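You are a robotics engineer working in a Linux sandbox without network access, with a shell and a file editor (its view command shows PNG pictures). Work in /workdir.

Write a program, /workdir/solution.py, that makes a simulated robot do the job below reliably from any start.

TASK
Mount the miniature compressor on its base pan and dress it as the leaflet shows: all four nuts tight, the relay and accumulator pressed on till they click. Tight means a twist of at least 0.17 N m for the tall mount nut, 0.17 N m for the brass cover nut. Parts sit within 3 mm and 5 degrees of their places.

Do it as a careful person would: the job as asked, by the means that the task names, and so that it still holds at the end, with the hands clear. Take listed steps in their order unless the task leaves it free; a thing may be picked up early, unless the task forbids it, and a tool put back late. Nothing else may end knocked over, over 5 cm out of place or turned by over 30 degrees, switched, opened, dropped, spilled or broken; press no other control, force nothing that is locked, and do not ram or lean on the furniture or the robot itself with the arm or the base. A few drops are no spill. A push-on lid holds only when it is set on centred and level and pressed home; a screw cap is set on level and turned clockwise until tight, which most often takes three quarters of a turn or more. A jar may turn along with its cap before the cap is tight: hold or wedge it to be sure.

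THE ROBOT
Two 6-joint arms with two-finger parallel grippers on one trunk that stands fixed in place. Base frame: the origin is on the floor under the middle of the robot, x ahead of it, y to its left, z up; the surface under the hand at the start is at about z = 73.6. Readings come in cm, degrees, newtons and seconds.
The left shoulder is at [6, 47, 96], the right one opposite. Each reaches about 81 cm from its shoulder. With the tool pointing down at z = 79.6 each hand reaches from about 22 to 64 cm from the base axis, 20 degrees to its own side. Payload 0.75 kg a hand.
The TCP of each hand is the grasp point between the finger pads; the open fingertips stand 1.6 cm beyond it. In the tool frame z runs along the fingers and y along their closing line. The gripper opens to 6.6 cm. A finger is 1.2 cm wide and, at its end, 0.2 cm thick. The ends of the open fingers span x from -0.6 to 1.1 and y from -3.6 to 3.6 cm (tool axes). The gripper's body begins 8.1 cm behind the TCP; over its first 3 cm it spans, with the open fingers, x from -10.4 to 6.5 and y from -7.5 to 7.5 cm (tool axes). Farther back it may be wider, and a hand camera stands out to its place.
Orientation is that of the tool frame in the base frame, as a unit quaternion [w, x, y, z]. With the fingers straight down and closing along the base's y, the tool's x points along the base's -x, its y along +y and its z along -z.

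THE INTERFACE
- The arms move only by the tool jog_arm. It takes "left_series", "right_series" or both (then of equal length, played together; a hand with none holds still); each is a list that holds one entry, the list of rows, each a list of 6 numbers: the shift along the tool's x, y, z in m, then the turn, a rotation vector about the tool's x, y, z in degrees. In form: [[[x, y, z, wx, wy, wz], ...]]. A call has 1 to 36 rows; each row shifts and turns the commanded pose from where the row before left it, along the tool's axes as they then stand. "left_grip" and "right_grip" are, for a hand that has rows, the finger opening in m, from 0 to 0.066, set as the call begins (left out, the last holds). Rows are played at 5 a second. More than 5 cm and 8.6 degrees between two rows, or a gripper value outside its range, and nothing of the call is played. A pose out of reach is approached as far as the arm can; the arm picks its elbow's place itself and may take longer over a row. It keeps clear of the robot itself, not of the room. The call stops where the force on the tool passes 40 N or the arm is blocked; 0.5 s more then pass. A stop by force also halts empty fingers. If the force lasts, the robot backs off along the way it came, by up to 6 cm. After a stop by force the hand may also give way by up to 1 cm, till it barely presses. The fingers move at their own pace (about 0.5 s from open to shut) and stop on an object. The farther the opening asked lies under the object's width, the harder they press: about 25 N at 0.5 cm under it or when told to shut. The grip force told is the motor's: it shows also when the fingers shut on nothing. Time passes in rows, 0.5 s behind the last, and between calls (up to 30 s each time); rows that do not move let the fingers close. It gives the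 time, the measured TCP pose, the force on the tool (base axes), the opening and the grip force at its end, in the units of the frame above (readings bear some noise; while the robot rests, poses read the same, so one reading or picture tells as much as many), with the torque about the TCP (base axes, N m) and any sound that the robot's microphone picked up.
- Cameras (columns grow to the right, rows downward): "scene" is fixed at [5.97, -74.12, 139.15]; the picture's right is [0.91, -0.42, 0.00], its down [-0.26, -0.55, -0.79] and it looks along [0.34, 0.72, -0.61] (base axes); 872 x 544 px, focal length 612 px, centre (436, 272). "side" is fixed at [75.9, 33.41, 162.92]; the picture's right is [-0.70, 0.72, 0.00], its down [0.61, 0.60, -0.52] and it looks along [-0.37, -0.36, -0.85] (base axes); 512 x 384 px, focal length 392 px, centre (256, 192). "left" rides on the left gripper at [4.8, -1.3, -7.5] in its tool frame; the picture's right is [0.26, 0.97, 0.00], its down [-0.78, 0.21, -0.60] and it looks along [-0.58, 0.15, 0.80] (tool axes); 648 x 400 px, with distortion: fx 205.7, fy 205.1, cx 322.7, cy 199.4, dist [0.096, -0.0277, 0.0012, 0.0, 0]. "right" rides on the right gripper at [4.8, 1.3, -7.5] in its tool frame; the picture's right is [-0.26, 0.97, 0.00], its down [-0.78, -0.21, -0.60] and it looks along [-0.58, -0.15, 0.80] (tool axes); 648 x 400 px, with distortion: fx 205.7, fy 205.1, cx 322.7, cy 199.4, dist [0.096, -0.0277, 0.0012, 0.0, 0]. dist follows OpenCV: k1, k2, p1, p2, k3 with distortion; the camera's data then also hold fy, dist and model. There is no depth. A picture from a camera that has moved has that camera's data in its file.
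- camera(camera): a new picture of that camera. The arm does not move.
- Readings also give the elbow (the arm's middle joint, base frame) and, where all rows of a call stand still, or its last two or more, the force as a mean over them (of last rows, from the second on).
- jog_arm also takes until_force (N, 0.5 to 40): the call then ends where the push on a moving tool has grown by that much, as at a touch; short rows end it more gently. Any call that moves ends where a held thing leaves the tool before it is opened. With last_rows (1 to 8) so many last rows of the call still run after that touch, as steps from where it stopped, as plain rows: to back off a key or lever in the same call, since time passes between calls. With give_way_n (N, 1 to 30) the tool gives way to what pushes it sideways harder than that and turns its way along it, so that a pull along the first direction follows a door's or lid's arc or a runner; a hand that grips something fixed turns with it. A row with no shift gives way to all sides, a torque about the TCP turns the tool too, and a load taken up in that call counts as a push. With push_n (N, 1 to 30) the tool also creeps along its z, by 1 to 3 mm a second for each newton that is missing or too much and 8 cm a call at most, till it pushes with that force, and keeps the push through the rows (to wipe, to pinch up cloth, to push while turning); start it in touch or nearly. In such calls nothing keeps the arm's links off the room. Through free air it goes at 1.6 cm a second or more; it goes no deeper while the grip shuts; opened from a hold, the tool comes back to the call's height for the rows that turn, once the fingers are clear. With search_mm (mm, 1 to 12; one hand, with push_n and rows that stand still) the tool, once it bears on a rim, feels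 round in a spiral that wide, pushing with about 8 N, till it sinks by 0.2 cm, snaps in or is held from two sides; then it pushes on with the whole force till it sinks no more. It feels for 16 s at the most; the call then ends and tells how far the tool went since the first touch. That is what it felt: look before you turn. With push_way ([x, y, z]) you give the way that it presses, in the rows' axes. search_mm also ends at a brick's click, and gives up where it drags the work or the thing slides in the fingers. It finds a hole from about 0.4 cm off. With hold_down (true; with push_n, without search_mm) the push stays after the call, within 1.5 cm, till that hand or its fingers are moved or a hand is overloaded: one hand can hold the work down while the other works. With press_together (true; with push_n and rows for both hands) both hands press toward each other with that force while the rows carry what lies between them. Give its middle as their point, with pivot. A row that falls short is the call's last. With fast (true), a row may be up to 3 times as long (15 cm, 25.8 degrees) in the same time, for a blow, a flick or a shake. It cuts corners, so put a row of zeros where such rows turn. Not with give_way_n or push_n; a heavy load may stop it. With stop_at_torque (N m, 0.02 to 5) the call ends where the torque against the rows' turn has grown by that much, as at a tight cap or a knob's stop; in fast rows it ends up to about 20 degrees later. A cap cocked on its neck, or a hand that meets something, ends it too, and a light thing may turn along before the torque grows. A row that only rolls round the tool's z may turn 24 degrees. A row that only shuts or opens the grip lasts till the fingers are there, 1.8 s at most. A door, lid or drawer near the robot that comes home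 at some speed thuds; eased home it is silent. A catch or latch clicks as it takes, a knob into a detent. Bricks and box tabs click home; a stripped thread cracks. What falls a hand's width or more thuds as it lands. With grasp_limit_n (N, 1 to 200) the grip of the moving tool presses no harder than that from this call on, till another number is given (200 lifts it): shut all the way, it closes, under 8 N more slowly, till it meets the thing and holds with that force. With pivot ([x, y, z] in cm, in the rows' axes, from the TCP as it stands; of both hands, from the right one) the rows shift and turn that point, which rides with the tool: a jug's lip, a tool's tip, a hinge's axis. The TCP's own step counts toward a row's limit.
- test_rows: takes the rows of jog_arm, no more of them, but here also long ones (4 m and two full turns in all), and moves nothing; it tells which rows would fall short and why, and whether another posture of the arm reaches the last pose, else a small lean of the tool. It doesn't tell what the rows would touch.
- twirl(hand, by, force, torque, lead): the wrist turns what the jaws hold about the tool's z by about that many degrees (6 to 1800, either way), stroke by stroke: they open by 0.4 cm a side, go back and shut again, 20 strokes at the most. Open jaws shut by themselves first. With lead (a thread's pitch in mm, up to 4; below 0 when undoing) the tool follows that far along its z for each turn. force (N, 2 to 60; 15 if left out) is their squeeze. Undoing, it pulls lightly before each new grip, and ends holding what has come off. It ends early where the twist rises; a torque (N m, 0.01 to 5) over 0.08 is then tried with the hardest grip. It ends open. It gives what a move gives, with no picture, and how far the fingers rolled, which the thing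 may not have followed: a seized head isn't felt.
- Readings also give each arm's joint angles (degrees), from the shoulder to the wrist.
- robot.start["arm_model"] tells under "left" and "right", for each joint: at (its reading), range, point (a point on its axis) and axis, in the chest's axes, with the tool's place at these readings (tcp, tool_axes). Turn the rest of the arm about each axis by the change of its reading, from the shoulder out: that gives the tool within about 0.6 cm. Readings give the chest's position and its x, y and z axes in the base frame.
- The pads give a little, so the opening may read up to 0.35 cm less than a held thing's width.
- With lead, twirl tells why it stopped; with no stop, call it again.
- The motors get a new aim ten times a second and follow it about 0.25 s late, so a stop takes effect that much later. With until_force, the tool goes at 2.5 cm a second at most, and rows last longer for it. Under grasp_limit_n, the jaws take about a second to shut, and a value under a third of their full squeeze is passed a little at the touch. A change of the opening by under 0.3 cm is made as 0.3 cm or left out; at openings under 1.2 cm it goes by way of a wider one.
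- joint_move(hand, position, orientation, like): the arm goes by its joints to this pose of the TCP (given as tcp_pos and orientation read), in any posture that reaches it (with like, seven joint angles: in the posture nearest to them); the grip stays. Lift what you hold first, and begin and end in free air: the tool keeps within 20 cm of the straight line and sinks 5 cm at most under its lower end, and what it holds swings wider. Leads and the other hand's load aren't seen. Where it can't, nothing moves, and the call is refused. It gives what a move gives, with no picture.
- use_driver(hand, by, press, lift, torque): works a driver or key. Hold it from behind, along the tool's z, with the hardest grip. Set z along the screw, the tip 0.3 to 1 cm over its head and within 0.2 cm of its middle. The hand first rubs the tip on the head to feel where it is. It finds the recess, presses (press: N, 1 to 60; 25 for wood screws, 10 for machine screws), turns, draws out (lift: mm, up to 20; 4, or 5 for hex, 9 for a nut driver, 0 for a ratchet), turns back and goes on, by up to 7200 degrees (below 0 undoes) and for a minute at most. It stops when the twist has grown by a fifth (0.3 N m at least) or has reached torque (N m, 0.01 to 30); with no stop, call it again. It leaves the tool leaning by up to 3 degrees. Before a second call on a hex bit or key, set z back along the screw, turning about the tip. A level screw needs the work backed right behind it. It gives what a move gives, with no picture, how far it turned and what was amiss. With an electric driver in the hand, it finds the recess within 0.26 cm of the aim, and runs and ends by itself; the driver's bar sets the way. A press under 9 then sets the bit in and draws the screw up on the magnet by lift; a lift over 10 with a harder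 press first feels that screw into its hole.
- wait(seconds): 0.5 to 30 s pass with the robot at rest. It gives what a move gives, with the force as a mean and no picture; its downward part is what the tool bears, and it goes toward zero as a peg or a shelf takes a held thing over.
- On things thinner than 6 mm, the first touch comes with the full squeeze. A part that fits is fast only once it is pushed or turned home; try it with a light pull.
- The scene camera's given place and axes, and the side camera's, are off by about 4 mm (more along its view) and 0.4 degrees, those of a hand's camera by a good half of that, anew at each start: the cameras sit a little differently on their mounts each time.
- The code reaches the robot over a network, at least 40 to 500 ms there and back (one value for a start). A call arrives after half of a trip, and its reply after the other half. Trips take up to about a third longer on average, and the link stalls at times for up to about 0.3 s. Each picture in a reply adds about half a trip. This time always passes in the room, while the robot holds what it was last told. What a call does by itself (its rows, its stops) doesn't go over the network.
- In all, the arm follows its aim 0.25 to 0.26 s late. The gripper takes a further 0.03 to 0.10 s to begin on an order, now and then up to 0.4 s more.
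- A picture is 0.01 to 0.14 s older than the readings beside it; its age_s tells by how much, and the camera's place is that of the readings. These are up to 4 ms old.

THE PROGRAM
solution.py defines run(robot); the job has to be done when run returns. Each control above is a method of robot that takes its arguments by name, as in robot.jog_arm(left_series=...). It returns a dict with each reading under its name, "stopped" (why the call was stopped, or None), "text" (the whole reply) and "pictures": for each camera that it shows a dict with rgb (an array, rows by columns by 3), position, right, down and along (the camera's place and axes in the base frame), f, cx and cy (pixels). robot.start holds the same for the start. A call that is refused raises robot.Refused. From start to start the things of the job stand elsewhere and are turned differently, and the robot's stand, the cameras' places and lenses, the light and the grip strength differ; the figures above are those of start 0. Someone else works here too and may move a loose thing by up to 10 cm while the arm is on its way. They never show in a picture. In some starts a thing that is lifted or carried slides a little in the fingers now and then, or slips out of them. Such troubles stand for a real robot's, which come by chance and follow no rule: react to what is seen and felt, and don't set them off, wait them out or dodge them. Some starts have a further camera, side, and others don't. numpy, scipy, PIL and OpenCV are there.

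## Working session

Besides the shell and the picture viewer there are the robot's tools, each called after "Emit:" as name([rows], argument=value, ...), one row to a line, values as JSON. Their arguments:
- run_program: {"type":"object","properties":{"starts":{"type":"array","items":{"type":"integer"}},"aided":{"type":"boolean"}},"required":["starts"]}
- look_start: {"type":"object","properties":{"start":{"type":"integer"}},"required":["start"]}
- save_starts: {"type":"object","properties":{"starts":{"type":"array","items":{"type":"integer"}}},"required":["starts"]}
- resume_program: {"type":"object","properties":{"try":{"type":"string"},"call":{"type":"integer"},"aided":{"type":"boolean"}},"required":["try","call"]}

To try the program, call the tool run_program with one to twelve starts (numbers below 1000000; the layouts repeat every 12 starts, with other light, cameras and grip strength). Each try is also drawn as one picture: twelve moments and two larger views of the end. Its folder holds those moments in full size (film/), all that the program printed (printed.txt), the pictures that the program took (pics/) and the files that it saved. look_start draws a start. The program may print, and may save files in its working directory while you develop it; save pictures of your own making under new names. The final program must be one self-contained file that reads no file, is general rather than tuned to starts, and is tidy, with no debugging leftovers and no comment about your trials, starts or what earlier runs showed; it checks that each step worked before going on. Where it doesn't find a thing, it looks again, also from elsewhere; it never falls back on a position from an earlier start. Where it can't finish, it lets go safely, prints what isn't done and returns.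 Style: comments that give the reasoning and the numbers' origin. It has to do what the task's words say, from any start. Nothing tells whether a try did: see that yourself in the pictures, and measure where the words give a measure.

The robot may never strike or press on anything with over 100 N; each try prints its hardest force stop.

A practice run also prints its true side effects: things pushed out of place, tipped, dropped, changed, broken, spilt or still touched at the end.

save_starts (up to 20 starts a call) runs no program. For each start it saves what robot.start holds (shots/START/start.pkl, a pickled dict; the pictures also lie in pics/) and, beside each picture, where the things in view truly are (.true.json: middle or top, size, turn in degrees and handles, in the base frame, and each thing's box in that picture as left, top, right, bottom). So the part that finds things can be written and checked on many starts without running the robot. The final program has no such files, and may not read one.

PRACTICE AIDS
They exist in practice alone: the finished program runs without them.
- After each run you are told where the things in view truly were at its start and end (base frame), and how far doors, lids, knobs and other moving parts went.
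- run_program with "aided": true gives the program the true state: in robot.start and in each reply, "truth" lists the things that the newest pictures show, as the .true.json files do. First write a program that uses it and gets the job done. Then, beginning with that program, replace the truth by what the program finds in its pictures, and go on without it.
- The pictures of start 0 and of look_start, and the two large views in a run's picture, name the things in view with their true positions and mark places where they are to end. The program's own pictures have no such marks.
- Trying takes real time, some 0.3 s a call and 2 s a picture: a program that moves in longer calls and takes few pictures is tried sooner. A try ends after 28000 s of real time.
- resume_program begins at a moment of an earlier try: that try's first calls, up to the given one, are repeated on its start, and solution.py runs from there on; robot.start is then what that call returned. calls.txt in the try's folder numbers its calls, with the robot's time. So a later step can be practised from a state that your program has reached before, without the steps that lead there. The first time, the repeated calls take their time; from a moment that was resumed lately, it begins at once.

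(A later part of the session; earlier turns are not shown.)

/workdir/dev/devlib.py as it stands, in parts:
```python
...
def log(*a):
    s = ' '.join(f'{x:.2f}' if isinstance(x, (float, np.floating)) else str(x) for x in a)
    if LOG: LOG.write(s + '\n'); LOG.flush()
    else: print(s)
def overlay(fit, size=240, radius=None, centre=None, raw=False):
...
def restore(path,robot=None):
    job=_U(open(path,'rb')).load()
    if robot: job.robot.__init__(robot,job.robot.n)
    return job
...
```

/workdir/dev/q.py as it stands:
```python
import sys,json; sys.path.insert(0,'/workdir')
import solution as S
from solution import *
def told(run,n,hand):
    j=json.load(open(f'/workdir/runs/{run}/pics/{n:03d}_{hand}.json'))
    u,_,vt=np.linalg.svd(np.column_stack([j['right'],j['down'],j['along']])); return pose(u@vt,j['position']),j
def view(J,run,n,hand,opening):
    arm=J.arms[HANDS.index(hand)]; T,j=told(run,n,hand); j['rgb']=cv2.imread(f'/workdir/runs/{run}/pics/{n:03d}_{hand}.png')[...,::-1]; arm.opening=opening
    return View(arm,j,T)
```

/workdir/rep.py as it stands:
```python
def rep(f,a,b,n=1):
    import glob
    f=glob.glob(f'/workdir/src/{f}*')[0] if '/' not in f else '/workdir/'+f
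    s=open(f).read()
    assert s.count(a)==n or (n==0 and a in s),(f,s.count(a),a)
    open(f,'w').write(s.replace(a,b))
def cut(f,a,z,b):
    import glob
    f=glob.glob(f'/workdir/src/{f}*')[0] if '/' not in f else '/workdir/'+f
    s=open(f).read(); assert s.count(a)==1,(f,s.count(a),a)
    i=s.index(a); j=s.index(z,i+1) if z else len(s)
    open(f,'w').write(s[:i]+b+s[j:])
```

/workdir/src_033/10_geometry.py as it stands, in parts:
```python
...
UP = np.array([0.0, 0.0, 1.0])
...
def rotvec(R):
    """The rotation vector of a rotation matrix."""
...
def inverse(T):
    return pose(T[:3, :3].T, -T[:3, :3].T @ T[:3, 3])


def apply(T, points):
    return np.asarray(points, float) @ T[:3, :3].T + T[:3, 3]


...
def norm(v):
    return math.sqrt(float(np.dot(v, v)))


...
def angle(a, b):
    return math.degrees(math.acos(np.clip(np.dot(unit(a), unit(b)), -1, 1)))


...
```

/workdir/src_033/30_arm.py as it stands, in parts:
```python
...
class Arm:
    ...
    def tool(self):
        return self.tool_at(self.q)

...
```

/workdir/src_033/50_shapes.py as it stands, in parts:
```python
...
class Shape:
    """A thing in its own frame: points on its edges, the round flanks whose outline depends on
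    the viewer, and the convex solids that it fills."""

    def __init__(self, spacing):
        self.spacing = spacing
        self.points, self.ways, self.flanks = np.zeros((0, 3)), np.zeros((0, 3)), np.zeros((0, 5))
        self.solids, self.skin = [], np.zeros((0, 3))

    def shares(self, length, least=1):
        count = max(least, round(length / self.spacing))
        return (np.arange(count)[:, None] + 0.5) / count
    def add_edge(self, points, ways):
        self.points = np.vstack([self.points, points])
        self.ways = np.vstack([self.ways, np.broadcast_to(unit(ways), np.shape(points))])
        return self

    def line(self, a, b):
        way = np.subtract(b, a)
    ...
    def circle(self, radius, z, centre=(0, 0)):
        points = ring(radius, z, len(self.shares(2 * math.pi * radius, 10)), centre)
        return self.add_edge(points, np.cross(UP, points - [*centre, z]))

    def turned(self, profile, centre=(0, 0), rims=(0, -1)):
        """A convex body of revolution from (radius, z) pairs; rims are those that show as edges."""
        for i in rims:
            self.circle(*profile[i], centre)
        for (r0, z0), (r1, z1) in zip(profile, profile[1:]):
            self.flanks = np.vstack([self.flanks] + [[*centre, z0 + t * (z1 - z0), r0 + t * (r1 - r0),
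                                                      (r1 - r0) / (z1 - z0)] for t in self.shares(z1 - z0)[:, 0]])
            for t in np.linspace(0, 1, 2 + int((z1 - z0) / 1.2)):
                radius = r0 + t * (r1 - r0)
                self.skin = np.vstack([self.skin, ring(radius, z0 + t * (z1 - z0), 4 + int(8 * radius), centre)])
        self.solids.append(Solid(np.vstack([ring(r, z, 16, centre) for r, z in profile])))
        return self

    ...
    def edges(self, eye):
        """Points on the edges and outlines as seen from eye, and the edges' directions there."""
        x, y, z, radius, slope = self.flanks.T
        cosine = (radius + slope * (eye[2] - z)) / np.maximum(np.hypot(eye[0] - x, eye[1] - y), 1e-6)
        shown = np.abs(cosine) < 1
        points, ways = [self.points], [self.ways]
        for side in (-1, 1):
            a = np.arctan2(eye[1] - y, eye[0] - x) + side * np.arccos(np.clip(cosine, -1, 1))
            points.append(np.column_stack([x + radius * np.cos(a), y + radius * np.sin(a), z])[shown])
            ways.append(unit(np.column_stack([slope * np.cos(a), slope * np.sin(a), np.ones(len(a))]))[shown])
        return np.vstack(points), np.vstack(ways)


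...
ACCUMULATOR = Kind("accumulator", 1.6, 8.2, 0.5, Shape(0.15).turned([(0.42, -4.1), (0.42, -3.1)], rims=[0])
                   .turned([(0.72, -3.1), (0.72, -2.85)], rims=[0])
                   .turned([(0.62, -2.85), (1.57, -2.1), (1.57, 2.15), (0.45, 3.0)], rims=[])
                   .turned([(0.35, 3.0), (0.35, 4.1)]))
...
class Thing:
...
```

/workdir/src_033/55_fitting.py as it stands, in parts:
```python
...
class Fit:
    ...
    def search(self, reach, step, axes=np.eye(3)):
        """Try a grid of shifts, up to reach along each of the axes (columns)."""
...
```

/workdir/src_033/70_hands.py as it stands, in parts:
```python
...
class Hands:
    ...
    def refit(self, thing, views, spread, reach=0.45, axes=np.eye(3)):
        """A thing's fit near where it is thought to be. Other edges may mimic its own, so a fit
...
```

View /workdir/v/a.png

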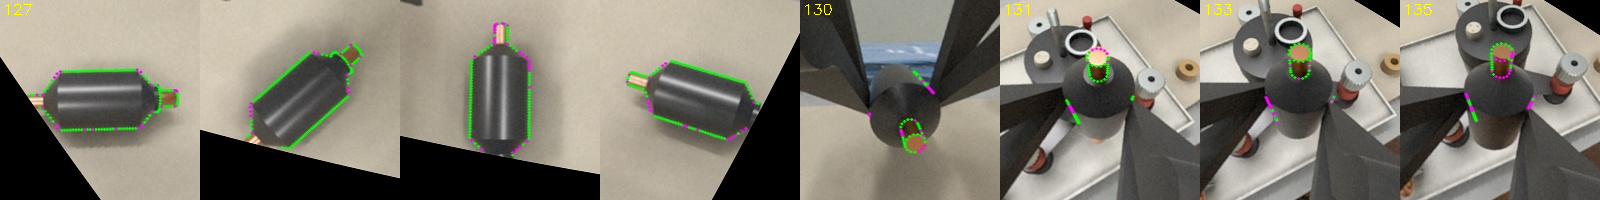

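```bash
cd /workdir && for d in runs/03[23]_start*; do r=$(basename $d); echo "== $r"; ./lq $r | awk '/LEG accumulator.*goal/{p=1} /MOUNTED accum|TROUBLE/{if(p)print; p=0} p' | grep -E "LEG|refit accum|hold|above|stuck|lowered|MOUNTED|TROUBLE" | cut -c1-130 | sed -n '1p;3,10p'; done
```

```text
== 032_start12
LEG accumulator [ 33.66 -39.48 76.56] right [ 0.77 0. -0.64] goal [36.89 -8.21 84.41] [-0.01 -0. 1. ] cpu 77.75
 refit accumulator [ 0.05 0. -0.07] [-0.16 0.78 -0.19] 0.41 70 snap121
 hold False [ 33.7 -39.48 78.53] 91.06 TRUE [34.1, -39.6, 78.4] y48 t90
 refit accumulator [ 0.03 -0. -0.05] [0.07 1.09 0.08] 0.51 72 snap122
 hold False [36.89 -7.97 87.71] 0.11 TRUE [37.5, -8.1, 87.6] y120 t1
 above [-0.04 0.03 1.63] TRUE [37.5, -8.2, 85.9] y120 t1
 lowered [-0.04 0.07 0.17] [-3.1 3.8 12.4] TRUE [37.5, -8.1, 84.5] y121 t1
 refit accumulator [-0.01 0.04 0.02] [ 0.44 0.47 -0. ] 0.44 94 snap124
 refit accumulator [-0.08 -0.05 0.01] [-0.51 0.12 -0. ] 0.53 93 snap125
== 032_start13
== 032_start14
LEG accumulator [ 50.56 -34.13 76.63] right [ 0.77 0. -0.64] goal [ 41.14 -15.11 84.55] [-0. -0. 1.] cpu 61.19
 refit accumulator [ 0. -0.01 -0.06] [0.25 0.17 0.3 ] 0.36 71 snap123
 hold False [ 50.55 -34.18 78.61] 90.29 TRUE [50.1, -34.3, 78.5] y-173 t90
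 refit accumulator [ 0.08 -0.01 -0.07] [0.16 1.68 0.18] 0.53 72 snap124
 hold False [ 41.2 -15.2 87.6] 0.43 TRUE [40.9, -15.2, 87.5] y61 t1
 above [ 0.05 -0.07 1.42] TRUE [40.7, -15.2, 85.8] y61 t1
 stuck [0.11 0.25 1.06] [-1.2 -0.1 7.1] TRUE [40.7, -14.9, 85.5] y61 t0
 lowered [0.11 0. 0.2 ] [-0.8 -0.9 0.7] TRUE [40.6, -15.1, 84.6] y62 t1
 refit accumulator [-0. -0.01 0.01] [-0.03 -0.12 0. ] 0.47 94 snap126
== 032_start15
LEG accumulator [ 52.41 -31.02 76.17] right [ 0.77 0. -0.64] goal [ 39.73 -13.54 84.01] [-0. -0. 1.] cpu 76.24
 refit accumulator [0.07 0.01 0.03] [0.4 0.51 0.47] 0.46 68 snap143
 hold False [ 52.25 -31.1 78.08] 90.60 TRUE [52.3, -31.1, 78.2] y-172 t90
 refit accumulator [ 0.04 0. -0.07] [0.28 1.56 0.32] 0.53 67 snap144
 hold False [ 39.78 -13.58 87.3 ] 0.26 TRUE [39.9, -13.5, 87.3] y-52 t1
 above [-0.03 0.1 1.36] TRUE [39.9, -13.3, 85.3] y-52 t0
 stuck [-0.03 0.03 0.93] [-3.8 -1.7 8.6] TRUE [39.9, -13.3, 84.9] y-52 t1
 lowered [0.02 0.01 0.26] [-1.6 -1.8 0.3] TRUE [39.9, -13.4, 84.3] y-51 t0
 refit accumulator [ 0.01 -0.06 0.01] [ 0.17 0.28 -0. ] 0.45 94 snap146
== 032_start16
LEG accumulator [ 28.46 -22.77 75.89] right [-0.77 0. -0.64] goal [ 44.98 -14.43 84.25] [-0. -0. 1.] cpu 63.61
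 refit accumulator [ 0. -0.02 0.01] [-0.13 -0.67 0.15] 0.48 120 snap111
 hold False [ 28.65 -22.57 78.09] 75.20 TRUE [28.6, -22.4, 78.2] y132 t75
 refit accumulator [ 0.03 0. -0.05] [-0.21 -0.2 0.25] 0.55 119 snap112
 hold False [ 44.89 -14.28 87.49] 0.60 TRUE [44.8, -14.0, 87.6] y124 t1
 above [-0.02 -0. 1.35] TRUE [44.8, -14.1, 85.6] y124 t0
 lowered [-0.03 0.03 0.19] [-3.8 -2.3 7. ] TRUE [44.7, -14.1, 84.5] y124 t0
 refit accumulator [-0.07 0.02 0.12] [0.8 0.57 0. ] 0.51 119 snap114
 refit accumulator [-0.06 -0.03 0.01] [-1. 0.8 0. ] 0.39 94 snap115
== 032_start17
== 032_start18
== 032_start19
LEG accumulator [ 27.21 -16.1 75.43] right [ 0.77 0. -0.64] goal [ 44.45 -13.9 84.15] [-0. -0. 1.] cpu 85.65
 refit accumulator [ 0.03 0.03 -0.04] [0.13 0.59 0.15] 0.40 72 snap121
 hold False [ 27.34 -16.02 77.56] 90.28 TRUE [26.9, -15.9, 77.4] y178 t90
 refit accumulator [ 0.02 -0.01 -0.04] [0.25 0.88 0.29] 0.48 73 snap122
 hold False [ 44.31 -13.6 87.61] 1.05 TRUE [43.9, -13.2, 87.6] y-107 t1
 above [0.06 0. 1.27] TRUE [44.2, -13.5, 85.4] y-106 t0
 lowered [0.02 0.02 0.1 ] [-6.2 -4.3 9.2] TRUE [44.1, -13.4, 84.3] y-106 t1
 refit accumulator [0.05 0.03 0.01] [ 0.37 -1.1 0.01] 0.47 93 snap124
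 refit accumulator [-0.02 0.1 0.01] [ 1.24 -1.3 -0. ] 0.48 93 snap125
== 032_start20
LEG accumulator [41.28 26.53 75.72] left [-0.77 0. -0.64] goal [38.31 -8.57 83.71] [ 0. -0. 1.] cpu 75.48
 refit accumulator [ 0.03 -0. -0.16] [-0.14 0.47 0.16] 0.58 121 snap137
 hold False [41.38 26.7 77.69] 89.45 TRUE [41.1, 26.8, 77.9] y173 t90
 refit accumulator [ 0.06 0. -0.15] [-0.2 0.58 0.23] 0.52 119 snap138
 hold False [38.67 -8.26 86.86] 0.43 TRUE [38.4, -8.2, 87.0] y-169 t1
 above [-0.03 -0.01 1.33] TRUE [38.1, -8.5, 85.1] y-169 t1
 lowered [ 0.14 -0.09 0.14] [-3.4 5.7 6. ] TRUE [38.3, -8.5, 84.0] y-170 t1
 refit accumulator [-0.24 0.1 0.17] [ 0.1 0.61 -0. ] 0.64 130 snap140
 refit accumulator [-0.08 -0.04 0.01] [-0.34 -0.01 -0. ] 0.44 93 snap144
== 032_start21
LEG accumulator [ 32.7 -20.48 75.76] right [-0.77 0. -0.64] goal [32.11 -5. 83.62] [-0. 0. 1.] cpu 71.82
 refit accumulator [ 0.01 -0. -0.02] [ 0.15 -0.49 -0.17] 0.50 134 snap110
 hold False [ 32.71 -20.47 77.76] 90.24 TRUE [32.9, -20.5, 77.7] y94 t90
 refit accumulator [ 0.03 0.01 -0.05] [-0.07 -0.53 0.08] 0.51 134 snap111
 hold False [32.08 -5.03 86.83] 0.12 TRUE [32.2, -5.0, 86.9] y115 t0
 above [ 0.03 -0.12 1.69] TRUE [32.3, -5.2, 85.3] y114 t0
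 stuck [0.02 0.02 0.87] [-3.5 -6.2 7.9] TRUE [32.2, -5.1, 84.5] y115 t0
 lowered [-0.03 0.04 0.19] [-2.2 -4. -1.7] TRUE [32.2, -5.1, 83.8] y115 t1
 refit accumulator [-0.04 0.01 0.09] [ 1.71 0.68 -0. ] 0.54 118 snap113
== 032_start22
LEG accumulator [ 48.48 -39.1 75.79] right [-0.77 0. -0.64] goal [40.6 -8.73 83.71] [-0. -0. 1.] cpu 105.76
 refit accumulator [ 0.03 -0.01 -0.05] [-0.01 -0.78 0.01] 0.57 135 snap121
 hold False [ 48.42 -39.35 77.79] 90.37 TRUE [49.2, -39.3, 77.7] y34 t90
 refit accumulator [-0.01 -0. -0.03] [ 0.01 0.74 -0.01] 0.52 135 snap122
 hold False [40.38 -8.85 86.91] 0.26 TRUE [41.2, -8.8, 86.8] y-155 t0
 above [-0.04 0.03 1.36] TRUE [41.2, -8.7, 84.9] y-154 t0
 lowered [-0.02 0.07 0.21] [-7.1 -8.4 9. ] TRUE [41.2, -8.6, 83.7] y-154 t1
 refit accumulator [-0.19 0.1 0.18] [-0.52 -1.07 -0. ] 0.66 116 snap124
MOUNTED accumulator [40.5 -8.66 83.54] TRUE [41.2, -8.7, 83.6] y-155 t0
== 032_start23
== 033_start24
LEG accumulator [ 33.71 -39.54 77.13] right [ 0.77 0. -0.64] goal [37.29 -8.11 84.97] [-0. -0. 1.] cpu 106.52
 refit accumulator [ 0.03 0.02 -0.02] [0.22 1.19 0.26] 0.41 69 snap116
 hold False [ 33.91 -39.61 79.18] 90.39 TRUE [34.3, -39.6, 79.3] y55 t89
 refit accumulator [ 0.14 0. -0.07] [0.36 3.29 0.39] 0.56 70 snap117
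 hold False [37.35 -8.05 88.17] 0.46 TRUE [38.0, -8.1, 88.2] y122 t1
 above [-0.05 -0.01 1.56] TRUE [37.8, -8.1, 86.5] y122 t0
 lowered [-0.04 0.02 0.28] [-1.1 1.5 6.1] TRUE [37.8, -8.1, 85.2] y123 t1
 refit accumulator [-0.03 -0.07 0. ] [-0.11 -0.57 0. ] 0.44 94 snap119
 refit accumulator [-0.06 0.04 0. ] [ 1.14 -0.76 -0. ] 0.47 93 snap120
== 033_start25
LEG accumulator [46.68 44.96 74.56] left [-0.77 0. -0.64] goal [39.16 12.8 83.36] [ 0.01 -0. 1. ] cpu 100.51
 refit accumulator [ 0.01 -0.01 -0.05] [ 0.08 -0.17 -0.09] 0.55 120 snap117
 hold False [46.5 44.97 76.46] 90.03 TRUE [46.2, 45.2, 76.8] y54 t90
 refit accumulator [ 0.01 -0.01 -0.04] [ 0.08 -0.02 -0.09] 0.54 121 snap118
 hold False [39.29 12.7 86.56] 1.23 TRUE [38.9, 13.0, 86.9] y-156 t1
 above [ 0.04 -0.03 1.28] TRUE [38.9, 13.0, 85.0] y-157 t1
 lowered [0.06 0.03 0.13] [-1.9 2.4 8.2] TRUE [38.9, 13.0, 83.8] y-157 t1
 refit accumulator [ 0.01 -0.05 0.04] [-1.68 0.18 0.01] 0.56 113 snap120
 refit accumulator [ 0.11 -0.05 0.01] [-0.94 -3.84 0. ] 0.43 93 snap121
== 033_start26
LEG accumulator [ 55.36 -33.45 76.18] right [ 0.77 0. -0.64] goal [ 41.04 -15.04 84.09] [-0. -0. 1.] cpu 79.62
 refit accumulator [ 0.04 -0.01 -0.07] [0.39 1.16 0.45] 0.41 69 snap129
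 hold False [ 55.33 -33.37 78. ] 91.01 TRUE [54.8, -33.5, 77.9] y7 t90
 refit accumulator [-0. 0.01 -0.08] [0.21 1.09 0.24] 0.50 70 snap130
 hold False [ 41.05 -14.82 87.25] 0.12 TRUE [40.7, -14.9, 87.2] y62 t1
 above [-0. 0.02 1.53] TRUE [40.7, -14.9, 85.6] y63 t1
 lowered [-0.04 0.04 0.03] [-3.3 0.4 10.3] TRUE [40.6, -14.9, 84.1] y63 t1
 refit accumulator [ 0.03 -0.01 -0. ] [-0.46 -1.02 0. ] 0.43 94 snap132
 refit accumulator [-0.01 -0. 0. ] [ 0.37 -0.75 0. ] 0.43 94 snap133
== 033_start27
LEG accumulator [ 51.03 -32.82 75.77] right [ 0.77 0. -0.64] goal [ 40.02 -13.39 83.7 ] [-0. -0. 1.] cpu 102.02
TROUBLE the accumulator is not where it was 
LEG accumulator [ 59.5 -34.66 75.86] right [ 0.77 0. -0.64] goal [ 40.06 -13.3 83.73] [ 0. -0. 1.] cpu 105.36
 refit accumulator [-0.01 -0.02 -0.01] [0.01 0. 0.22] 0.54 94 snap129
 refit accumulator [0.1 0.01 0.01] [0.23 1.17 0.26] 0.35 67 snap130
 hold False [ 59.38 -34.71 78.02] 90.35 TRUE [59.4, -34.9, 78.1] y8 t90
 refit accumulator [0.15 0.01 0.06] [0.15 4.22 0.14] 0.44 68 snap131
 hold True [ 40.06 -13.52 86.89] 3.62 TRUE [40.1, -13.5, 86.8] y174 t1
 above [ 0.02 -0.05 1.45] TRUE [40.1, -13.3, 85.1] y174 t4
== 033_start28
LEG accumulator [ 28.39 -22.68 75.95] right [ 0.77 0. -0.64] goal [ 44.07 -15.4 84.23] [ 0. -0. 1.] cpu 82.23
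 refit accumulator [ 0.11 -0.01 -0.06] [0.31 1.69 0.35] 0.35 80 snap110
 hold False [ 28.43 -22.56 78. ] 75.44 TRUE [28.4, -22.4, 78.2] y134 t75
 refit accumulator [ 0.01 -0. -0.14] [0.36 0.94 0.43] 0.49 87 snap111
 hold False [ 43.87 -15.16 87.63] 0.62 TRUE [43.8, -15.0, 87.8] y108 t1
 above [0.02 0. 1.35] TRUE [43.9, -15.1, 85.8] y109 t1
 lowered [ 0.09 -0.04 0.15] [-2.6 -1.8 6.2] TRUE [43.9, -15.2, 84.5] y108 t0
 refit accumulator [-0.02 -0.13 0. ] [-0.35 -0.61 0. ] 0.42 94 snap113
 refit accumulator [-0.02 -0.03 0. ] [-0.07 -0.13 0.01] 0.39 94 snap114
== 033_start29
LEG accumulator [ 50.52 -38.4 77.96] right [-0.77 0. -0.64] goal [38.58 9.2 85.54] [-0.01 0.01 1. ] cpu 128.49
 refit accumulator [ 0.07 0.01 -0.06] [-0.2 -0.76 0.23] 0.59 131 snap123
 hold False [ 50.76 -38.35 80.12] 90.28 TRUE [50.4, -38.2, 79.5] y82 t90
 refit accumulator [ 0.06 -0. -0.12] [ 0.07 -1.09 -0.08] 0.54 134 snap124
 hold False [38.46 8.96 88.52] 0.75 TRUE [37.8, 9.1, 88.2] y-163 t1
 above [-0.05 0.01 1.48] TRUE [37.9, 9.3, 86.7] y-163 t1
 stuck [0.16 0.22 0.99] [-1.9 -3.6 7.4] TRUE [38.0, 9.5, 86.2] y-163 t3
 lowered [0.29 0.2 0.18] [-2.1 -4.4 2.1] TRUE [38.1, 9.4, 85.4] y-164 t4
 refit accumulator [-0.2 -0.05 0.21] [-0.63 0.85 -0. ] 0.62 118 snap126
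== 033_start30
LEG accumulator [ 37.53 -42.04 75.91] right [ 0.77 0. -0.64] goal [ 41.73 -11.3 83.79] [-0. -0. 1.] cpu 167.81
 refit accumulator [ 0.04 -0.01 -0.01] [0.45 0.21 0.52] 0.29 73 snap129
TROUBLE the accumulator does not sit in the fingers as it should 
LEG accumulator [ 47. -38.33 75.94] right [-0.77 0. -0.64] goal [ 41.67 -11.32 83.75] [ 0. -0. 1.] cpu 168.96
TROUBLE there is no free way for the right hand 
LEG accumulator [ 47.02 -38.33 75.87] right [-0.77 0. -0.64] goal [ 41.65 -11.34 83.78] [ 0.01 -0. 1. ] cpu 170.26
TROUBLE there is no free way for the right hand 
LEG accumulator [ 47.02 -38.32 75.86] right [-0.77 0. -0.64] goal [ 41.67 -11.33 83.78] [ 0.01 -0. 1. ] cpu 171.43
TROUBLE there is no free way for the right hand 
== 033_start31
LEG accumulator [ 27.13 -16.17 76.34] right [ 0.77 0. -0.64] goal [ 44.29 -13.99 85.16] [-0. -0. 1.] cpu 91.88
 refit accumulator [ 0.07 -0. -0.04] [0.19 1.01 0.23] 0.44 73 snap107
 hold False [ 26.69 -16.23 78.51] 90.20 TRUE [26.4, -16.0, 78.5] y179 t90
 refit accumulator [ 0.04 0. -0.1 ] [0.11 1.5 0.13] 0.52 69 snap108
 hold False [ 44.31 -14.17 88.78] 0.38 TRUE [43.9, -13.8, 88.7] y-106 t0
 above [-0.02 -0. 1.45] TRUE [43.9, -13.7, 86.6] y-106 t1
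 lowered [0.06 0.01 0.17] [-3.1 -0.3 10.2] TRUE [43.9, -13.7, 85.3] y-105 t1
 refit accumulator [-0.09 0.07 0.02] [0.91 1.28 0. ] 0.44 93 snap110
 refit accumulator [-0.05 0.01 0. ] [ 0.11 -0.33 -0. ] 0.44 93 snap111
== 033_start32
LEG accumulator [41.17 26.71 76.14] left [-0.77 0. -0.64] goal [38.09 -8.55 83.94] [-0. -0. 1.] cpu 89.64
 refit accumulator [-0.03 0. 0.03] [-0.27 -0.46 0.32] 0.59 125 snap143
 hold False [41.2 26.71 78.22] 90.77 TRUE [40.9, 26.9, 78.2] y174 t90
 refit accumulator [-0.03 -0.03 0.04] [ 0.08 -0.61 -0.1 ] 0.51 131 snap144
 hold False [38.32 -8.54 87.06] 0.41 TRUE [38.3, -8.4, 87.1] y-170 t0
 above [-0.07 -0.04 1.37] TRUE [38.0, -8.6, 85.3] y-170 t1
 stuck [-0.09 -0.15 1. ] [-1.2 1.5 5.6] TRUE [38.0, -8.7, 84.9] y-170 t1
 lowered [ 0.24 -0.22 0.27] [ 0.7 -0.4 1.7] TRUE [38.2, -8.7, 84.2] y-170 t4
 refit accumulator [-0.2 0.08 0.19] [-0.06 0.6 -0. ] 0.65 119 snap146
== 033_start33
LEG accumulator [ 32.69 -20.5 76.46] right [-0.77 0. -0.64] goal [32.19 -5. 84.3 ] [ 0. -0. 1.] cpu 84.25
 refit accumulator [ 0.02 0. -0.01] [ 0.01 -0.71 -0.01] 0.55 133 snap102
 hold False [ 32.7 -20.61 78.48] 90.08 TRUE [32.9, -20.5, 78.5] y95 t90
 refit accumulator [ 0.02 0.01 -0.05] [-0.02 -0.83 0.02] 0.53 132 snap103
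 hold False [32.24 -4.83 87.51] 0.45 TRUE [32.4, -4.8, 87.7] y116 t0
 above [ 0.01 -0.05 1.44] TRUE [32.2, -4.9, 85.9] y116 t1
 lowered [-0.01 0.05 0.14] [-4.3 -7.1 10. ] TRUE [32.2, -4.8, 84.6] y116 t0
 refit accumulator [-0.06 0.04 0.01] [ 0.75 -0.42 -0. ] 0.63 115 snap105
MOUNTED accumulator [32.13 -4.88 84.29] TRUE [32.1, -4.8, 84.5] y116 t0
== 033_start34
LEG accumulator [ 48.09 -39.19 77.02] right [ 0.77 0. -0.64] goal [40.5 -8.77 84.75] [-0. 0. 1.] cpu 122.68
 refit accumulator [ 0.07 -0. -0.02] [0.36 1.84 0.41] 0.33 70 snap122
 hold False [ 47.85 -39.33 79.02] 91.32 TRUE [48.7, -39.4, 78.7] y-147 t90
 refit accumulator [ 0.03 -0.01 -0.08] [0.46 2.34 0.5 ] 0.48 72 snap123
 hold False [40.34 -8.79 87.94] 0.66 TRUE [41.2, -8.9, 87.8] y78 t1
 above [-0.03 0.02 1.63] TRUE [41.2, -8.9, 86.1] y78 t1
 lowered [-0.04 0.14 0.21] [-1.1 1.1 6.3] TRUE [41.1, -8.8, 84.7] y78 t1
 refit accumulator [0.07 0.08 0.01] [ 0.42 -1.35 0.01] 0.46 93 snap125
 refit accumulator [0.05 0.14 0.01] [ 2.18 -2.45 -0.01] 0.44 93 snap126
== 033_start35
LEG accumulator [38.47 44.41 74.79] left [-0.77 0. -0.64] goal [44.25 21.06 83.58] [-0. 0. 1.] cpu 279.59
 refit accumulator [ 0.03 -0.01 -0.11] [-0.22 0.43 0.26] 0.55 124 snap189
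 hold False [38.42 44.46 76.83] 89.87 TRUE [38.1, 44.0, 77.1] y-121 t90
 refit accumulator [ 0.07 -0.01 -0.13] [ 0.07 -0.02 -0.08] 0.54 125 snap190
 hold False [44.28 21.18 86.81] 0.31 TRUE [43.8, 20.7, 86.9] y-83 t1
 above [ 0.03 -0.02 1.6 ] TRUE [43.8, 20.6, 85.3] y-83 t0
 stuck [ 0.38 -0.09 0.92] [-3.6 3.3 11.9] TRUE [44.0, 20.5, 84.7] y-84 t3
 lowered [0.35 0.09 0.12] [-1.1 0.5 -0.2] TRUE [44.0, 20.6, 83.9] y-84 t3
 refit accumulator [-0.09 0.02 0.05] [-1.61 1.42 0.02] 0.54 117 snap192
```

```bash
cd /workdir && head -12 runs/033_start27/calls.txt | cut -c1-200; grep -n "265[0-9]\.\|266[0-9]\." runs/033_start27/calls.txt | cut -c1-160 | head; ./lg 033_start27 1283 1290 | cut -c1-150; cat runs/033_start27/pics/1338_right.json; ls runs/033_start27/ck_*
```

```text
1 2.0 s joint_move
2 3.9 s joint_move
3 7.7 s jog_arm
4 7.8 s camera
5 12.0 s jog_arm
6 12.1 s camera
7 16.0 s jog_arm
8 16.1 s camera
9 19.7 s jog_arm
10 19.8 s camera
11 23.7 s jog_arm
12 23.9 s camera
1280:1280 2654.2 s jog_arm
1281:1281 2654.3 s camera
1282:1282 2656.0 s jog_arm
1283:1283 2658.1 s jog_arm
1284:1284 2659.7 s jog_arm
1285:1285 2661.8 s jog_arm
1286:1286 2663.2 s jog_arm
1287:1287 2663.3 s camera
# 1283 j r 7 2658.10 [59.25, -33.99, 76.97] F [2.2, 1.6, 0.8] w 4.60 0.10 
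 take miss [-0.05 0.01 0.12]
# 1284 j r 4 {'grasp_limit_n': 200, 'right_grip': 0.0} 2659.70 [59.26, -34.0, 76.97] F [-3.1, -1.2, 2.8] w 3.04 33.10 
# 1285 j r 7 2661.80 [58.9, -34.23, 78.46] F [2.1, 0.9, -4.5] w 3.04 33.00 
# 1286 j r 4 2663.20 [59.2, -34.02, 79.22] F [1.4, 0.6, -3.1] w 3.04 32.90 
 refit accumulator [0.1 0.01 0.01] [0.23 1.17 0.26] 0.35 67 snap130
 hold False [ 59.38 -34.71 78.02] 90.35 TRUE [59.4, -34.9, 78.1] y8 t90
# 1288 j r 36 2671.40 [50.17, -19.4, 98.55] F [6.8, 8.5, -0.6] w 3.04 33.00 
# 1289 j r 27 2677.40 [39.12, -12.94, 87.68] F [-0.2, 1.3, 1.0] w 3.04 33.40 
 refit accumulator [0.15 0.01 0.06] [0.15 4.22 0.14] 0.44 68 snap131
 hold True [ 40.06 -13.52 86.89] 3.62 TRUE [40.1, -13.5, 86.8] y174 t1
 refit compressor [-0.03 -0.01 -0. ] [ 0. -0. 0.03] 0.58 153 snap132
{"position": [40.48, -19.43, 100.68], "right": [-0.8481, -0.3424, -0.4041], "down": [-0.5297, 0.5488, 0.6467], "along": [0.0003, 0.7626, -0.6469], "f": 205.7, "cx": 322.7, "cy": 199.4, "fy": 205.1, "dist": [0.096, -0.0277, 0.0012, 0.0, 0], "model": "radial", "age_s": 0.019}runs/033_start27/ck_1161.pkl
runs/033_start27/ck_147.pkl
runs/033_start27/ck_199.pkl
runs/033_start27/ck_264.pkl
runs/033_start27/ck_348.pkl
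runs/033_start27/ck_393.pkl
runs/033_start27/ck_46.pkl
runs/033_start27/ck_499.pkl
runs/033_start27/ck_582.pkl
runs/033_start27/ck_681.pkl
runs/033_start27/ck_820.pkl
runs/033_start27/ck_994.pkl
```

```bash
cd /workdir && cat >> dev/q.py <<'EOF'
import glob,re,os
@functools.lru_cache(None)
def picmap(run):
    calls=[int(l.split()[0]) for l in open(f'/workdir/runs/{run}/calls.txt') if 'camera' in l]
    pics=sorted((int(os.path.basename(f).split('_')[0]),os.path.basename(f).split('_')[1][:-4]) for f in glob.glob(f'/workdir/runs/{run}/pics/*.png') if not os.path.basename(f).startswith('000'))
    assert len(calls)==len(pics),(len(calls),len(pics))
    return dict(zip(calls,pics))
def cview(J,run,n,opening):
    k,h=picmap(run)[n]; return view(J,run,k,h,opening)
def lines(run):
    n=0
    for l in open(f'/workdir/runs/{run}/log.txt'):
        m=re.match(r'\s+# (\d+) ',l)
        if m: n=int(m[1]); w=float(re.search(r' w (\S+)',l)[1])
        elif n: yield n,w,l.strip()
def nums(s): return [np.array([float(x) for x in v.replace(',',' ').split()]) for v in re.findall(r'\[([^\]]*)\]',s)]
def job_at(run,n):
    k=max(k for k in (int(f.split('_')[-1][:-4]) for f in glob.glob(f'/workdir/runs/{run}/ck_*.pkl')) if k<=n); return restore(f'/workdir/runs/{run}/ck_{k}.pkl')
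EOF
cat > /tmp/e.py <<'EOF'
from rep import *
rep('50','''    """A thing in its own frame: points on its edges, the round flanks whose outline depends on
    the viewer, and the convex solids that it fills."""''','''    """A thing in its own frame: points on its edges, the round flanks whose outline depends on
    the viewer, and the convex solids that it fills. A blunt edge shows only where it is part of the
    outline, so it carries the normals of the faces on its two sides."""''')
rep('50','''        self.solids, self.skin = [], np.zeros((0, 3))
''','''        self.sides, self.solids, self.skin = np.zeros((0, 2, 3)), [], np.zeros((0, 3))
''')
rep('50','''np.shape(points))])
        return self
''','''np.shape(points))])
        self.sides = np.vstack([self.sides, np.zeros((len(points), 2, 3))])
        return self
''')
rep('50','''    def turned(self, profile, centre=(0, 0), rims=(0, -1)):
        """A convex body of revolution from (radius, z) pairs; rims are those that show as edges."""
        for i in rims:
            self.circle(*profile[i], centre)
''','''    def turned(self, profile, centre=(0, 0), rims=(0, -1), blunt=()):
        """A convex body of revolution from (radius, z) pairs; rims are those that are sharp edges."""
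        for i in (*rims, *blunt):
            new = slice(len(self.points), None)
            self.circle(*profile[i], centre)
            for side, (wider, higher) in enumerate(np.diff(profile[i - 1:i + 2], axis=0) if i in blunt else []):
                self.sides[new, side] = higher * np.cross(self.ways[new], UP) - wider * UP
''')
rep('50','''(1.57, 2.15), (0.45, 3.0)], rims=[])''','''(1.57, 2.15), (0.45, 3.0)], rims=[], blunt=[1, 2])''')
rep('50','''        points, ways = [self.points], [self.ways]
''','''        outlining = np.einsum("nij,nj->ni", self.sides, eye - self.points).prod(1) <= 0
        points, ways = [self.points[outlining]], [self.ways[outlining]]
''')
EOF
PYTHONPATH=. python3 /tmp/e.py; ./mk
cat > dev/acc.py <<'EOF'
from q import *
ims=[]
for d in sorted(glob.glob('/workdir/runs/03[23]_start*')):
    run=os.path.basename(d); hold=None
    for n,w,l in lines(run):
        if l.startswith('LEG'):
            hold=None
            if 'accumulator' in l:
                ax=nums(l)[1]; hold=min(ACCUMULATOR.holds,key=lambda h:norm(h[:3,2]-ax)); J=job_at(run,n); print(run,ax)
        if hold is not None and l.startswith('refit accum') and 2.9<w<3.2:
            v=cview(J,run,n+1,w); part=[p for p in J.room.parts if p.kind is ACCUMULATOR]; part=part[0] if part else Thing(ACCUMULATOR.shape,None,ACCUMULATOR)
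            part.T=v.tool@hold; S.log=lambda *a:0; S.snap=lambda f:0
            fit=J.refit(part,[v],[0.3,0.05,0.3,2,8,2],0.6,v.tool[:3,:3])
            print('   ',n,(fit.T[:3,3]-part.at)@v.tool[:3,:3],rotvec(fit.T[:3,:3]@part.T[:3,:3].T)@v.tool[:3,:3],'foot',(apply(fit.T,ACCUMULATOR.foot)-apply(part.T,ACCUMULATOR.foot))@v.tool[:3,:3],f'{fit.support:.2f}',fit.count,f'tilt {angle(fit.T[:3,2],UP):.1f}','| old',l.split(']')[-1])
            hold=inverse(v.tool)@fit.T
            if run[-2:] in('27','30','34','35'): ims+=overlay(fit,300)
ims+=[0*ims[0]]*(-len(ims)%5)
cv2.imwrite('/workdir/v/a.png',np.vstack([np.hstack(ims[i:i+5]) for i in range(0,len(ims),5)]))
EOF
cd dev; python3 acc.py
```

```text
032_start12 [ 0.77  0.   -0.64]
    1316 [ 0.12 -0.01 -0.06] [0.03 1.22 0.03] foot [ 0.17 -0.01  0.01] 0.60 130 tilt 89.9 | old  0.41 70 snap121
    1319 [ 0.01 -0.   -0.  ] [0.13 0.22 0.15] foot [ 0.02 -0.02  0.01] 0.63 131 tilt 1.3 | old  0.51 72 snap122
032_start13 [ 0.94  0.   -0.34]
032_start13 [ 0.94  0.   -0.34]
032_start13 [ 0.94  0.   -0.34]
    64 [-0.04 -0.    0.01] [-0.24 -0.05 -0.67] foot [-0.04  0.05  0.01] 0.48 141 tilt 89.4 | old  0.45 89 snap3
032_start13 [1. 0. 0.]
032_start13 [1. 0. 0.]
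032_start13 [1. 0. 0.]
    676 [ 0.01 -0.01  0.23] [-0.    0.5  -0.19] foot [0.01 0.   0.27] 0.56 157 tilt 89.1 | old  0.56 118 snap57
032_start14 [-1.  0. -0.]
    1082 [-0.09 -0.03 -0.04] [ 0.   -0.91 -0.  ] foot [-0.09 -0.03  0.03] 0.58 163 tilt 89.8 | old  0.54 130 snap119
032_start14 [ 0.77  0.   -0.64]
    1118 [ 0.06 -0.02  0.02] [0.33 0.56 0.38] foot [ 0.09 -0.06  0.05] 0.49 132 tilt 89.8 | old  0.36 71 snap123
    1121 [ 0.02 -0.01 -0.02] [-0.13  0.61 -0.15] foot [0.05 0.01 0.01] 0.59 133 tilt 0.9 | old  0.53 72 snap124
032_start15 [-1.  0. -0.]
    1260 [ 0.04 -0.01  0.21] [ 0.    0.23 -0.33] foot [ 0.04 -0.04  0.2 ] 0.60 154 tilt 89.6 | old  0.58 119 snap139
032_start15 [ 0.77  0.   -0.64]
    1301 [ 0.1  -0.    0.04] [0.35 0.85 0.41] foot [ 0.14 -0.04  0.09] 0.62 129 tilt 89.7 | old  0.46 68 snap143
    1303 [ 0.01 -0.   -0.02] [-0.01  0.38 -0.01] foot [ 0.03 -0.   -0.  ] 0.59 129 tilt 1.3 | old  0.53 67 snap144
032_start16 [-0.77  0.   -0.64]
    1090 [-0.06 -0.02 -0.05] [-0.34  0.33  0.4 ] foot [-0.05  0.02 -0.07] 0.50 134 tilt 75.5 | old  0.48 120 snap111
    1092 [ 0.02 -0.01 -0.05] [-0.16  0.81  0.19] foot [ 0.05  0.01 -0.09] 0.55 131 tilt 1.7 | old  0.55 119 snap112
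032_start19 [ 0.77  0.   -0.64]
    1225 [-0.02  0.03 -0.03] [0.18 0.17 0.21] foot [-0.01  0.01 -0.02] 0.60 131 tilt 89.9 | old  0.40 72 snap121
    1227 [ 0.01  0.   -0.04] [0.14 0.25 0.16] foot [ 0.03 -0.01 -0.02] 0.58 131 tilt 1.1 | old  0.48 73 snap122
032_start20 [ 0.98  0.   -0.17]
032_start20 [ 0.98  0.   -0.17]
032_start20 [ 0.98  0.   -0.17]
    64 [-0.12  0.   -0.03] [ 0.06 -0.13  0.36] foot [-0.13 -0.03 -0.04] 0.54 145 tilt 89.5 | old  0.49 98 snap3
032_start20 [1. 0. 0.]
    1223 [-0.05  0.01 -0.07] [-0.    0.07 -0.22] foot [-0.05  0.02 -0.07] 0.54 154 tilt 89.2 | old  0.52 113 snap133
032_start20 [-0.77  0.   -0.64]
    1258 [-0.13  0.   -0.14] [ 0.01  1.39 -0.02] foot [-0.07  0.   -0.22] 0.60 133 tilt 90.8 | old  0.58 121 snap137
    1260 [ 0.04  0.01 -0.05] [-0.13 -0.35  0.16] foot [ 0.03  0.03 -0.03] 0.50 133 tilt 1.5 | old  0.52 119 snap138
032_start21 [-0.77  0.   -0.64]
    1042 [-0.11 -0.01 -0.02] [-0.01  0.36  0.02] foot [-0.09 -0.01 -0.04] 0.53 150 tilt 90.6 | old  0.50 134 snap110
    1044 [ 0.01  0.   -0.02] [-0.2   0.41  0.24] foot [ 0.02  0.02 -0.04] 0.50 151 tilt 0.9 | old  0.51 134 snap111
032_start22 [1. 0. 0.]
032_start22 [1. 0. 0.]
032_start22 [1. 0. 0.]
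    142 [-0.03 -0.01  0.07] [0.   0.11 0.18] foot [-0.03 -0.02  0.08] 0.54 157 tilt 89.1 | old  0.53 118 snap8
032_start22 [-0.77  0.   -0.64]
    1191 [ 0.06 -0.02  0.  ] [-0.1   0.53  0.13] foot [ 0.08 -0.01 -0.03] 0.57 152 tilt 90.8 | old  0.57 135 snap121
    1194 [ 0.01  0.   -0.01] [-0.03  1.01  0.03] foot [ 0.05  0.   -0.07] 0.51 150 tilt 1.4 | old  0.52 135 snap122
032_start23 [-0.98  0.    0.17]
032_start23 [-0.98  0.    0.17]
032_start23 [-0.98  0.    0.17]
    196 [ 0.02 -0.01  0.11] [-0.01 -0.28 -0.07] foot [ 0.02 -0.01  0.13] 0.46 155 tilt 90.0 | old  0.45 119 snap12
032_start23 [-0.87  0.   -0.5 ]
    223 [-0.02 -0.02  0.03] [-0.06  0.22  0.1 ] foot [-0.01 -0.01  0.01] 0.54 139 tilt 89.7 | old  0.57 126 snap15
033_start24 [ 0.77  0.   -0.64]
    1062 [-0.18  0.01  0.  ] [0.15 1.11 0.17] foot [-0.12 -0.01  0.06] 0.55 130 tilt 89.0 | old  0.41 69 snap116
    1065 [ 0.   -0.    0.02] [-0.05  0.48 -0.05] foot [0.02 0.   0.05] 0.58 129 tilt 1.5 | old  0.56 70 snap117
033_start25 [-0.94  0.   -0.34]
033_start25 [-0.94  0.   -0.34]
033_start25 [-0.94  0.   -0.34]
    65 [-0.09  0.    0.04] [-0.1  -1.42  0.26] foot [-0.13  0.02  0.13] 0.58 126 tilt 88.3 | old  0.58 113 snap3
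033_start25 [-1.  0. -0.]
    1222 [ 0.07 -0.01  0.05] [ 0.   -0.22 -0.04] foot [ 0.07 -0.01  0.07] 0.60 150 tilt 89.8 | old  0.52 128 snap113
033_start25 [-0.77  0.   -0.64]
    1255 [-0.14 -0.    0.02] [ 0.09  1.07 -0.11] foot [-0.09 -0.01 -0.04] 0.55 133 tilt 91.2 | old  0.55 120 snap117
    1257 [ 0.   -0.01 -0.  ] [ 0.06  0.17 -0.07] foot [ 0.01 -0.01 -0.01] 0.52 133 tilt 2.1 | old  0.54 121 snap118
033_start26 [-1.  0. -0.]
    1185 [ 0.03 -0.01 -0.11] [ 0.   -0.56 -0.19] foot [ 0.03 -0.03 -0.06] 0.59 159 tilt 88.8 | old  0.55 124 snap125
033_start26 [ 0.77  0.   -0.64]
    1217 [ 0.01 -0.    0.01] [0.16 1.2  0.18] foot [ 0.07 -0.02  0.07] 0.60 129 tilt 89.6 | old  0.41 69 snap129
    1219 [ 0.02  0.   -0.05] [0.06 0.49 0.07] foot [ 0.04 -0.01 -0.02] 0.61 131 tilt 1.9 | old  0.50 70 snap130
033_start27 [-1.  0. -0.]
    1178 [-0.04  0.    0.02] [-0.   -0.24  0.09] foot [-0.04  0.01  0.04] 0.56 155 tilt 89.2 | old  0.54 123 snap121
033_start27 [ 0.77  0.   -0.64]
033_start27 [ 0.77  0.   -0.64]
    1286 [0.12 0.01 0.14] [0.17 0.7  0.19] foot [ 0.16 -0.01  0.18] 0.49 126 tilt 89.6 | old  0.35 67 snap130
    1289 [ 0.01  0.   -0.  ] [-0.08  0.58 -0.09] foot [0.04 0.01 0.03] 0.58 126 tilt 0.7 | old  0.44 68 snap131
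    1297 [ 0.04 -0.   -0.07] [-0.19 -3.95 -0.26] foot [-0.13  0.02 -0.29] 0.59 127 tilt 6.9 | old  0.48 70 snap133
    1310 [ 0.04 -0.01 -0.1 ] [ 0.01 -5.12 -0.  ] foot [-0.17 -0.01 -0.4 ] 0.57 130 tilt 12.3 | old  0.33 75 snap135
033_start28 [ 0.77  0.   -0.64]
    1047 [ 0.02 -0.   -0.02] [-0.    0.61  0.  ] foot [ 0.05 -0.    0.02] 0.48 138 tilt 74.9 | old  0.35 80 snap110
    1049 [ 0.   -0.01 -0.04] [0.1  0.   0.11] foot [ 0.   -0.02 -0.04] 0.61 141 tilt 0.0 | old  0.49 87 snap111
033_start29 [-0.77  0.   -0.64]
    1292 [ 0.03 -0.   -0.07] [-0.15  1.11  0.18] foot [ 0.08  0.02 -0.13] 0.57 148 tilt 91.3 | old  0.59 131 snap123
    1295 [ 0.08 -0.   -0.08] [ 0.05 -1.04 -0.06] foot [ 0.03 -0.01 -0.02] 0.48 153 tilt 0.3 | old  0.54 134 snap124
033_start30 [-1.  0. -0.]
033_start30 [-1.  0. -0.]
033_start30 [-1.  0. -0.]
    158 [ 0.01 -0.01  0.03] [-0.   -0.26  0.01] foot [ 0.01 -0.01  0.05] 0.62 145 tilt 89.4 | old  0.55 122 snap10
033_start30 [ 0.77  0.   -0.64]
    1317 [ 0.02 -0.01 -0.01] [ 0.14 -0.22  0.16] foot [ 0.01 -0.02 -0.02] 0.52 133 tilt 90.1 | old  0.29 73 snap129
033_start30 [-0.77  0.   -0.64]
033_start30 [-0.77  0.   -0.64]
033_start30 [-0.77  0.   -0.64]
033_start31 [ 0.77  0.   -0.64]
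    1057 [-0.04  0.   -0.03] [-0.06  0.17 -0.07] foot [-0.04  0.01 -0.02] 0.61 129 tilt 89.8 | old  0.44 73 snap107
    1059 [ 0.02 -0.   -0.05] [0.02 0.32 0.03] foot [ 0.03 -0.   -0.03] 0.58 130 tilt 0.6 | old  0.52 69 snap108
033_start32 [ 0.98  0.   -0.17]
033_start32 [ 0.98  0.   -0.17]
033_start32 [ 0.98  0.   -0.17]
    65 [-0.14 -0.   -0.06] [ 0.11 -0.45  0.72] foot [-0.14 -0.06 -0.09] 0.53 144 tilt 88.3 | old  0.52 99 snap3
033_start32 [1. 0. 0.]
    1235 [-0.09 -0.    0.05] [-0.    0.09 -0.24] foot [-0.09  0.02  0.06] 0.51 151 tilt 89.3 | old  0.51 113 snap139
033_start32 [-0.77  0.   -0.64]
    1270 [-0.13  0.01  0.2 ] [-0.08 -0.08  0.09] foot [-0.14  0.02  0.21] 0.61 139 tilt 90.7 | old  0.59 125 snap143
    1272 [ 0.04 -0.01 -0.02] [-0.14 -0.16  0.17] foot [ 0.03  0.01 -0.01] 0.48 142 tilt 0.5 | old  0.51 131 snap144
033_start33 [-0.77  0.   -0.64]
    976 [-0.03 -0.01 -0.06] [-0.13  0.22  0.16] foot [-0.02  0.01 -0.07] 0.56 149 tilt 90.4 | old  0.55 133 snap102
    978 [ 0.02  0.01 -0.03] [-0.05  0.09  0.06] foot [ 0.02  0.01 -0.04] 0.50 147 tilt 0.9 | old  0.53 132 snap103
033_start34 [1. 0. 0.]
033_start34 [1. 0. 0.]
033_start34 [1. 0. 0.]
    141 [-0.02 -0.02  0.09] [-0.   -0.46  0.05] foot [-0.02 -0.02  0.06] 0.60 144 tilt 89.6 | old  0.54 115 snap8
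033_start34 [ 0.77  0.   -0.64]
    1227 [ 0.09 -0.01  0.03] [0.06 1.44 0.07] foot [ 0.16 -0.02  0.11] 0.57 131 tilt 89.7 | old  0.33 70 snap122
    1230 [ 0.01 -0.01 -0.04] [0.04 0.35 0.05] foot [ 0.03 -0.01 -0.02] 0.57 132 tilt 1.5 | old  0.48 72 snap123
033_start35 [-0.98  0.   -0.17]
033_start35 [-0.98  0.   -0.17]
033_start35 [-0.98  0.   -0.17]
    266 [-0.   -0.02 -0.05] [ 0.01 -1.11 -0.06] foot [-0.02 -0.03  0.03] 0.58 129 tilt 89.9 | old  0.56 115 snap18
033_start35 [ 0.64  0.   -0.77]
    294 [ 0.08 -0.01 -0.04] [-0.25 -0.35 -0.21] foot [ 0.06  0.01 -0.06] 0.61 128 tilt 90.0 | old  0.44 65 snap21
033_start35 [-1.  0. -0.]
033_start35 [-1.  0. -0.]
    2051 [ 0.04  0.   -0.07] [-0.   -0.72  0.06] foot [ 0.04  0.   -0.02] 0.48 152 tilt 88.7 | old  0.48 120 snap185
033_start35 [-0.77  0.   -0.64]
    2083 [-0.12 -0.01 -0.01] [-0.18  0.94  0.22] foot [-0.07  0.01 -0.06] 0.57 139 tilt 91.0 | old  0.55 124 snap189
    2085 [ 0.04 -0.   -0.04] [ 0.24 -0.76 -0.28] foot [ 0.   -0.03  0.  ] 0.52 140 tilt 0.5 | old  0.54 125 snap190
```

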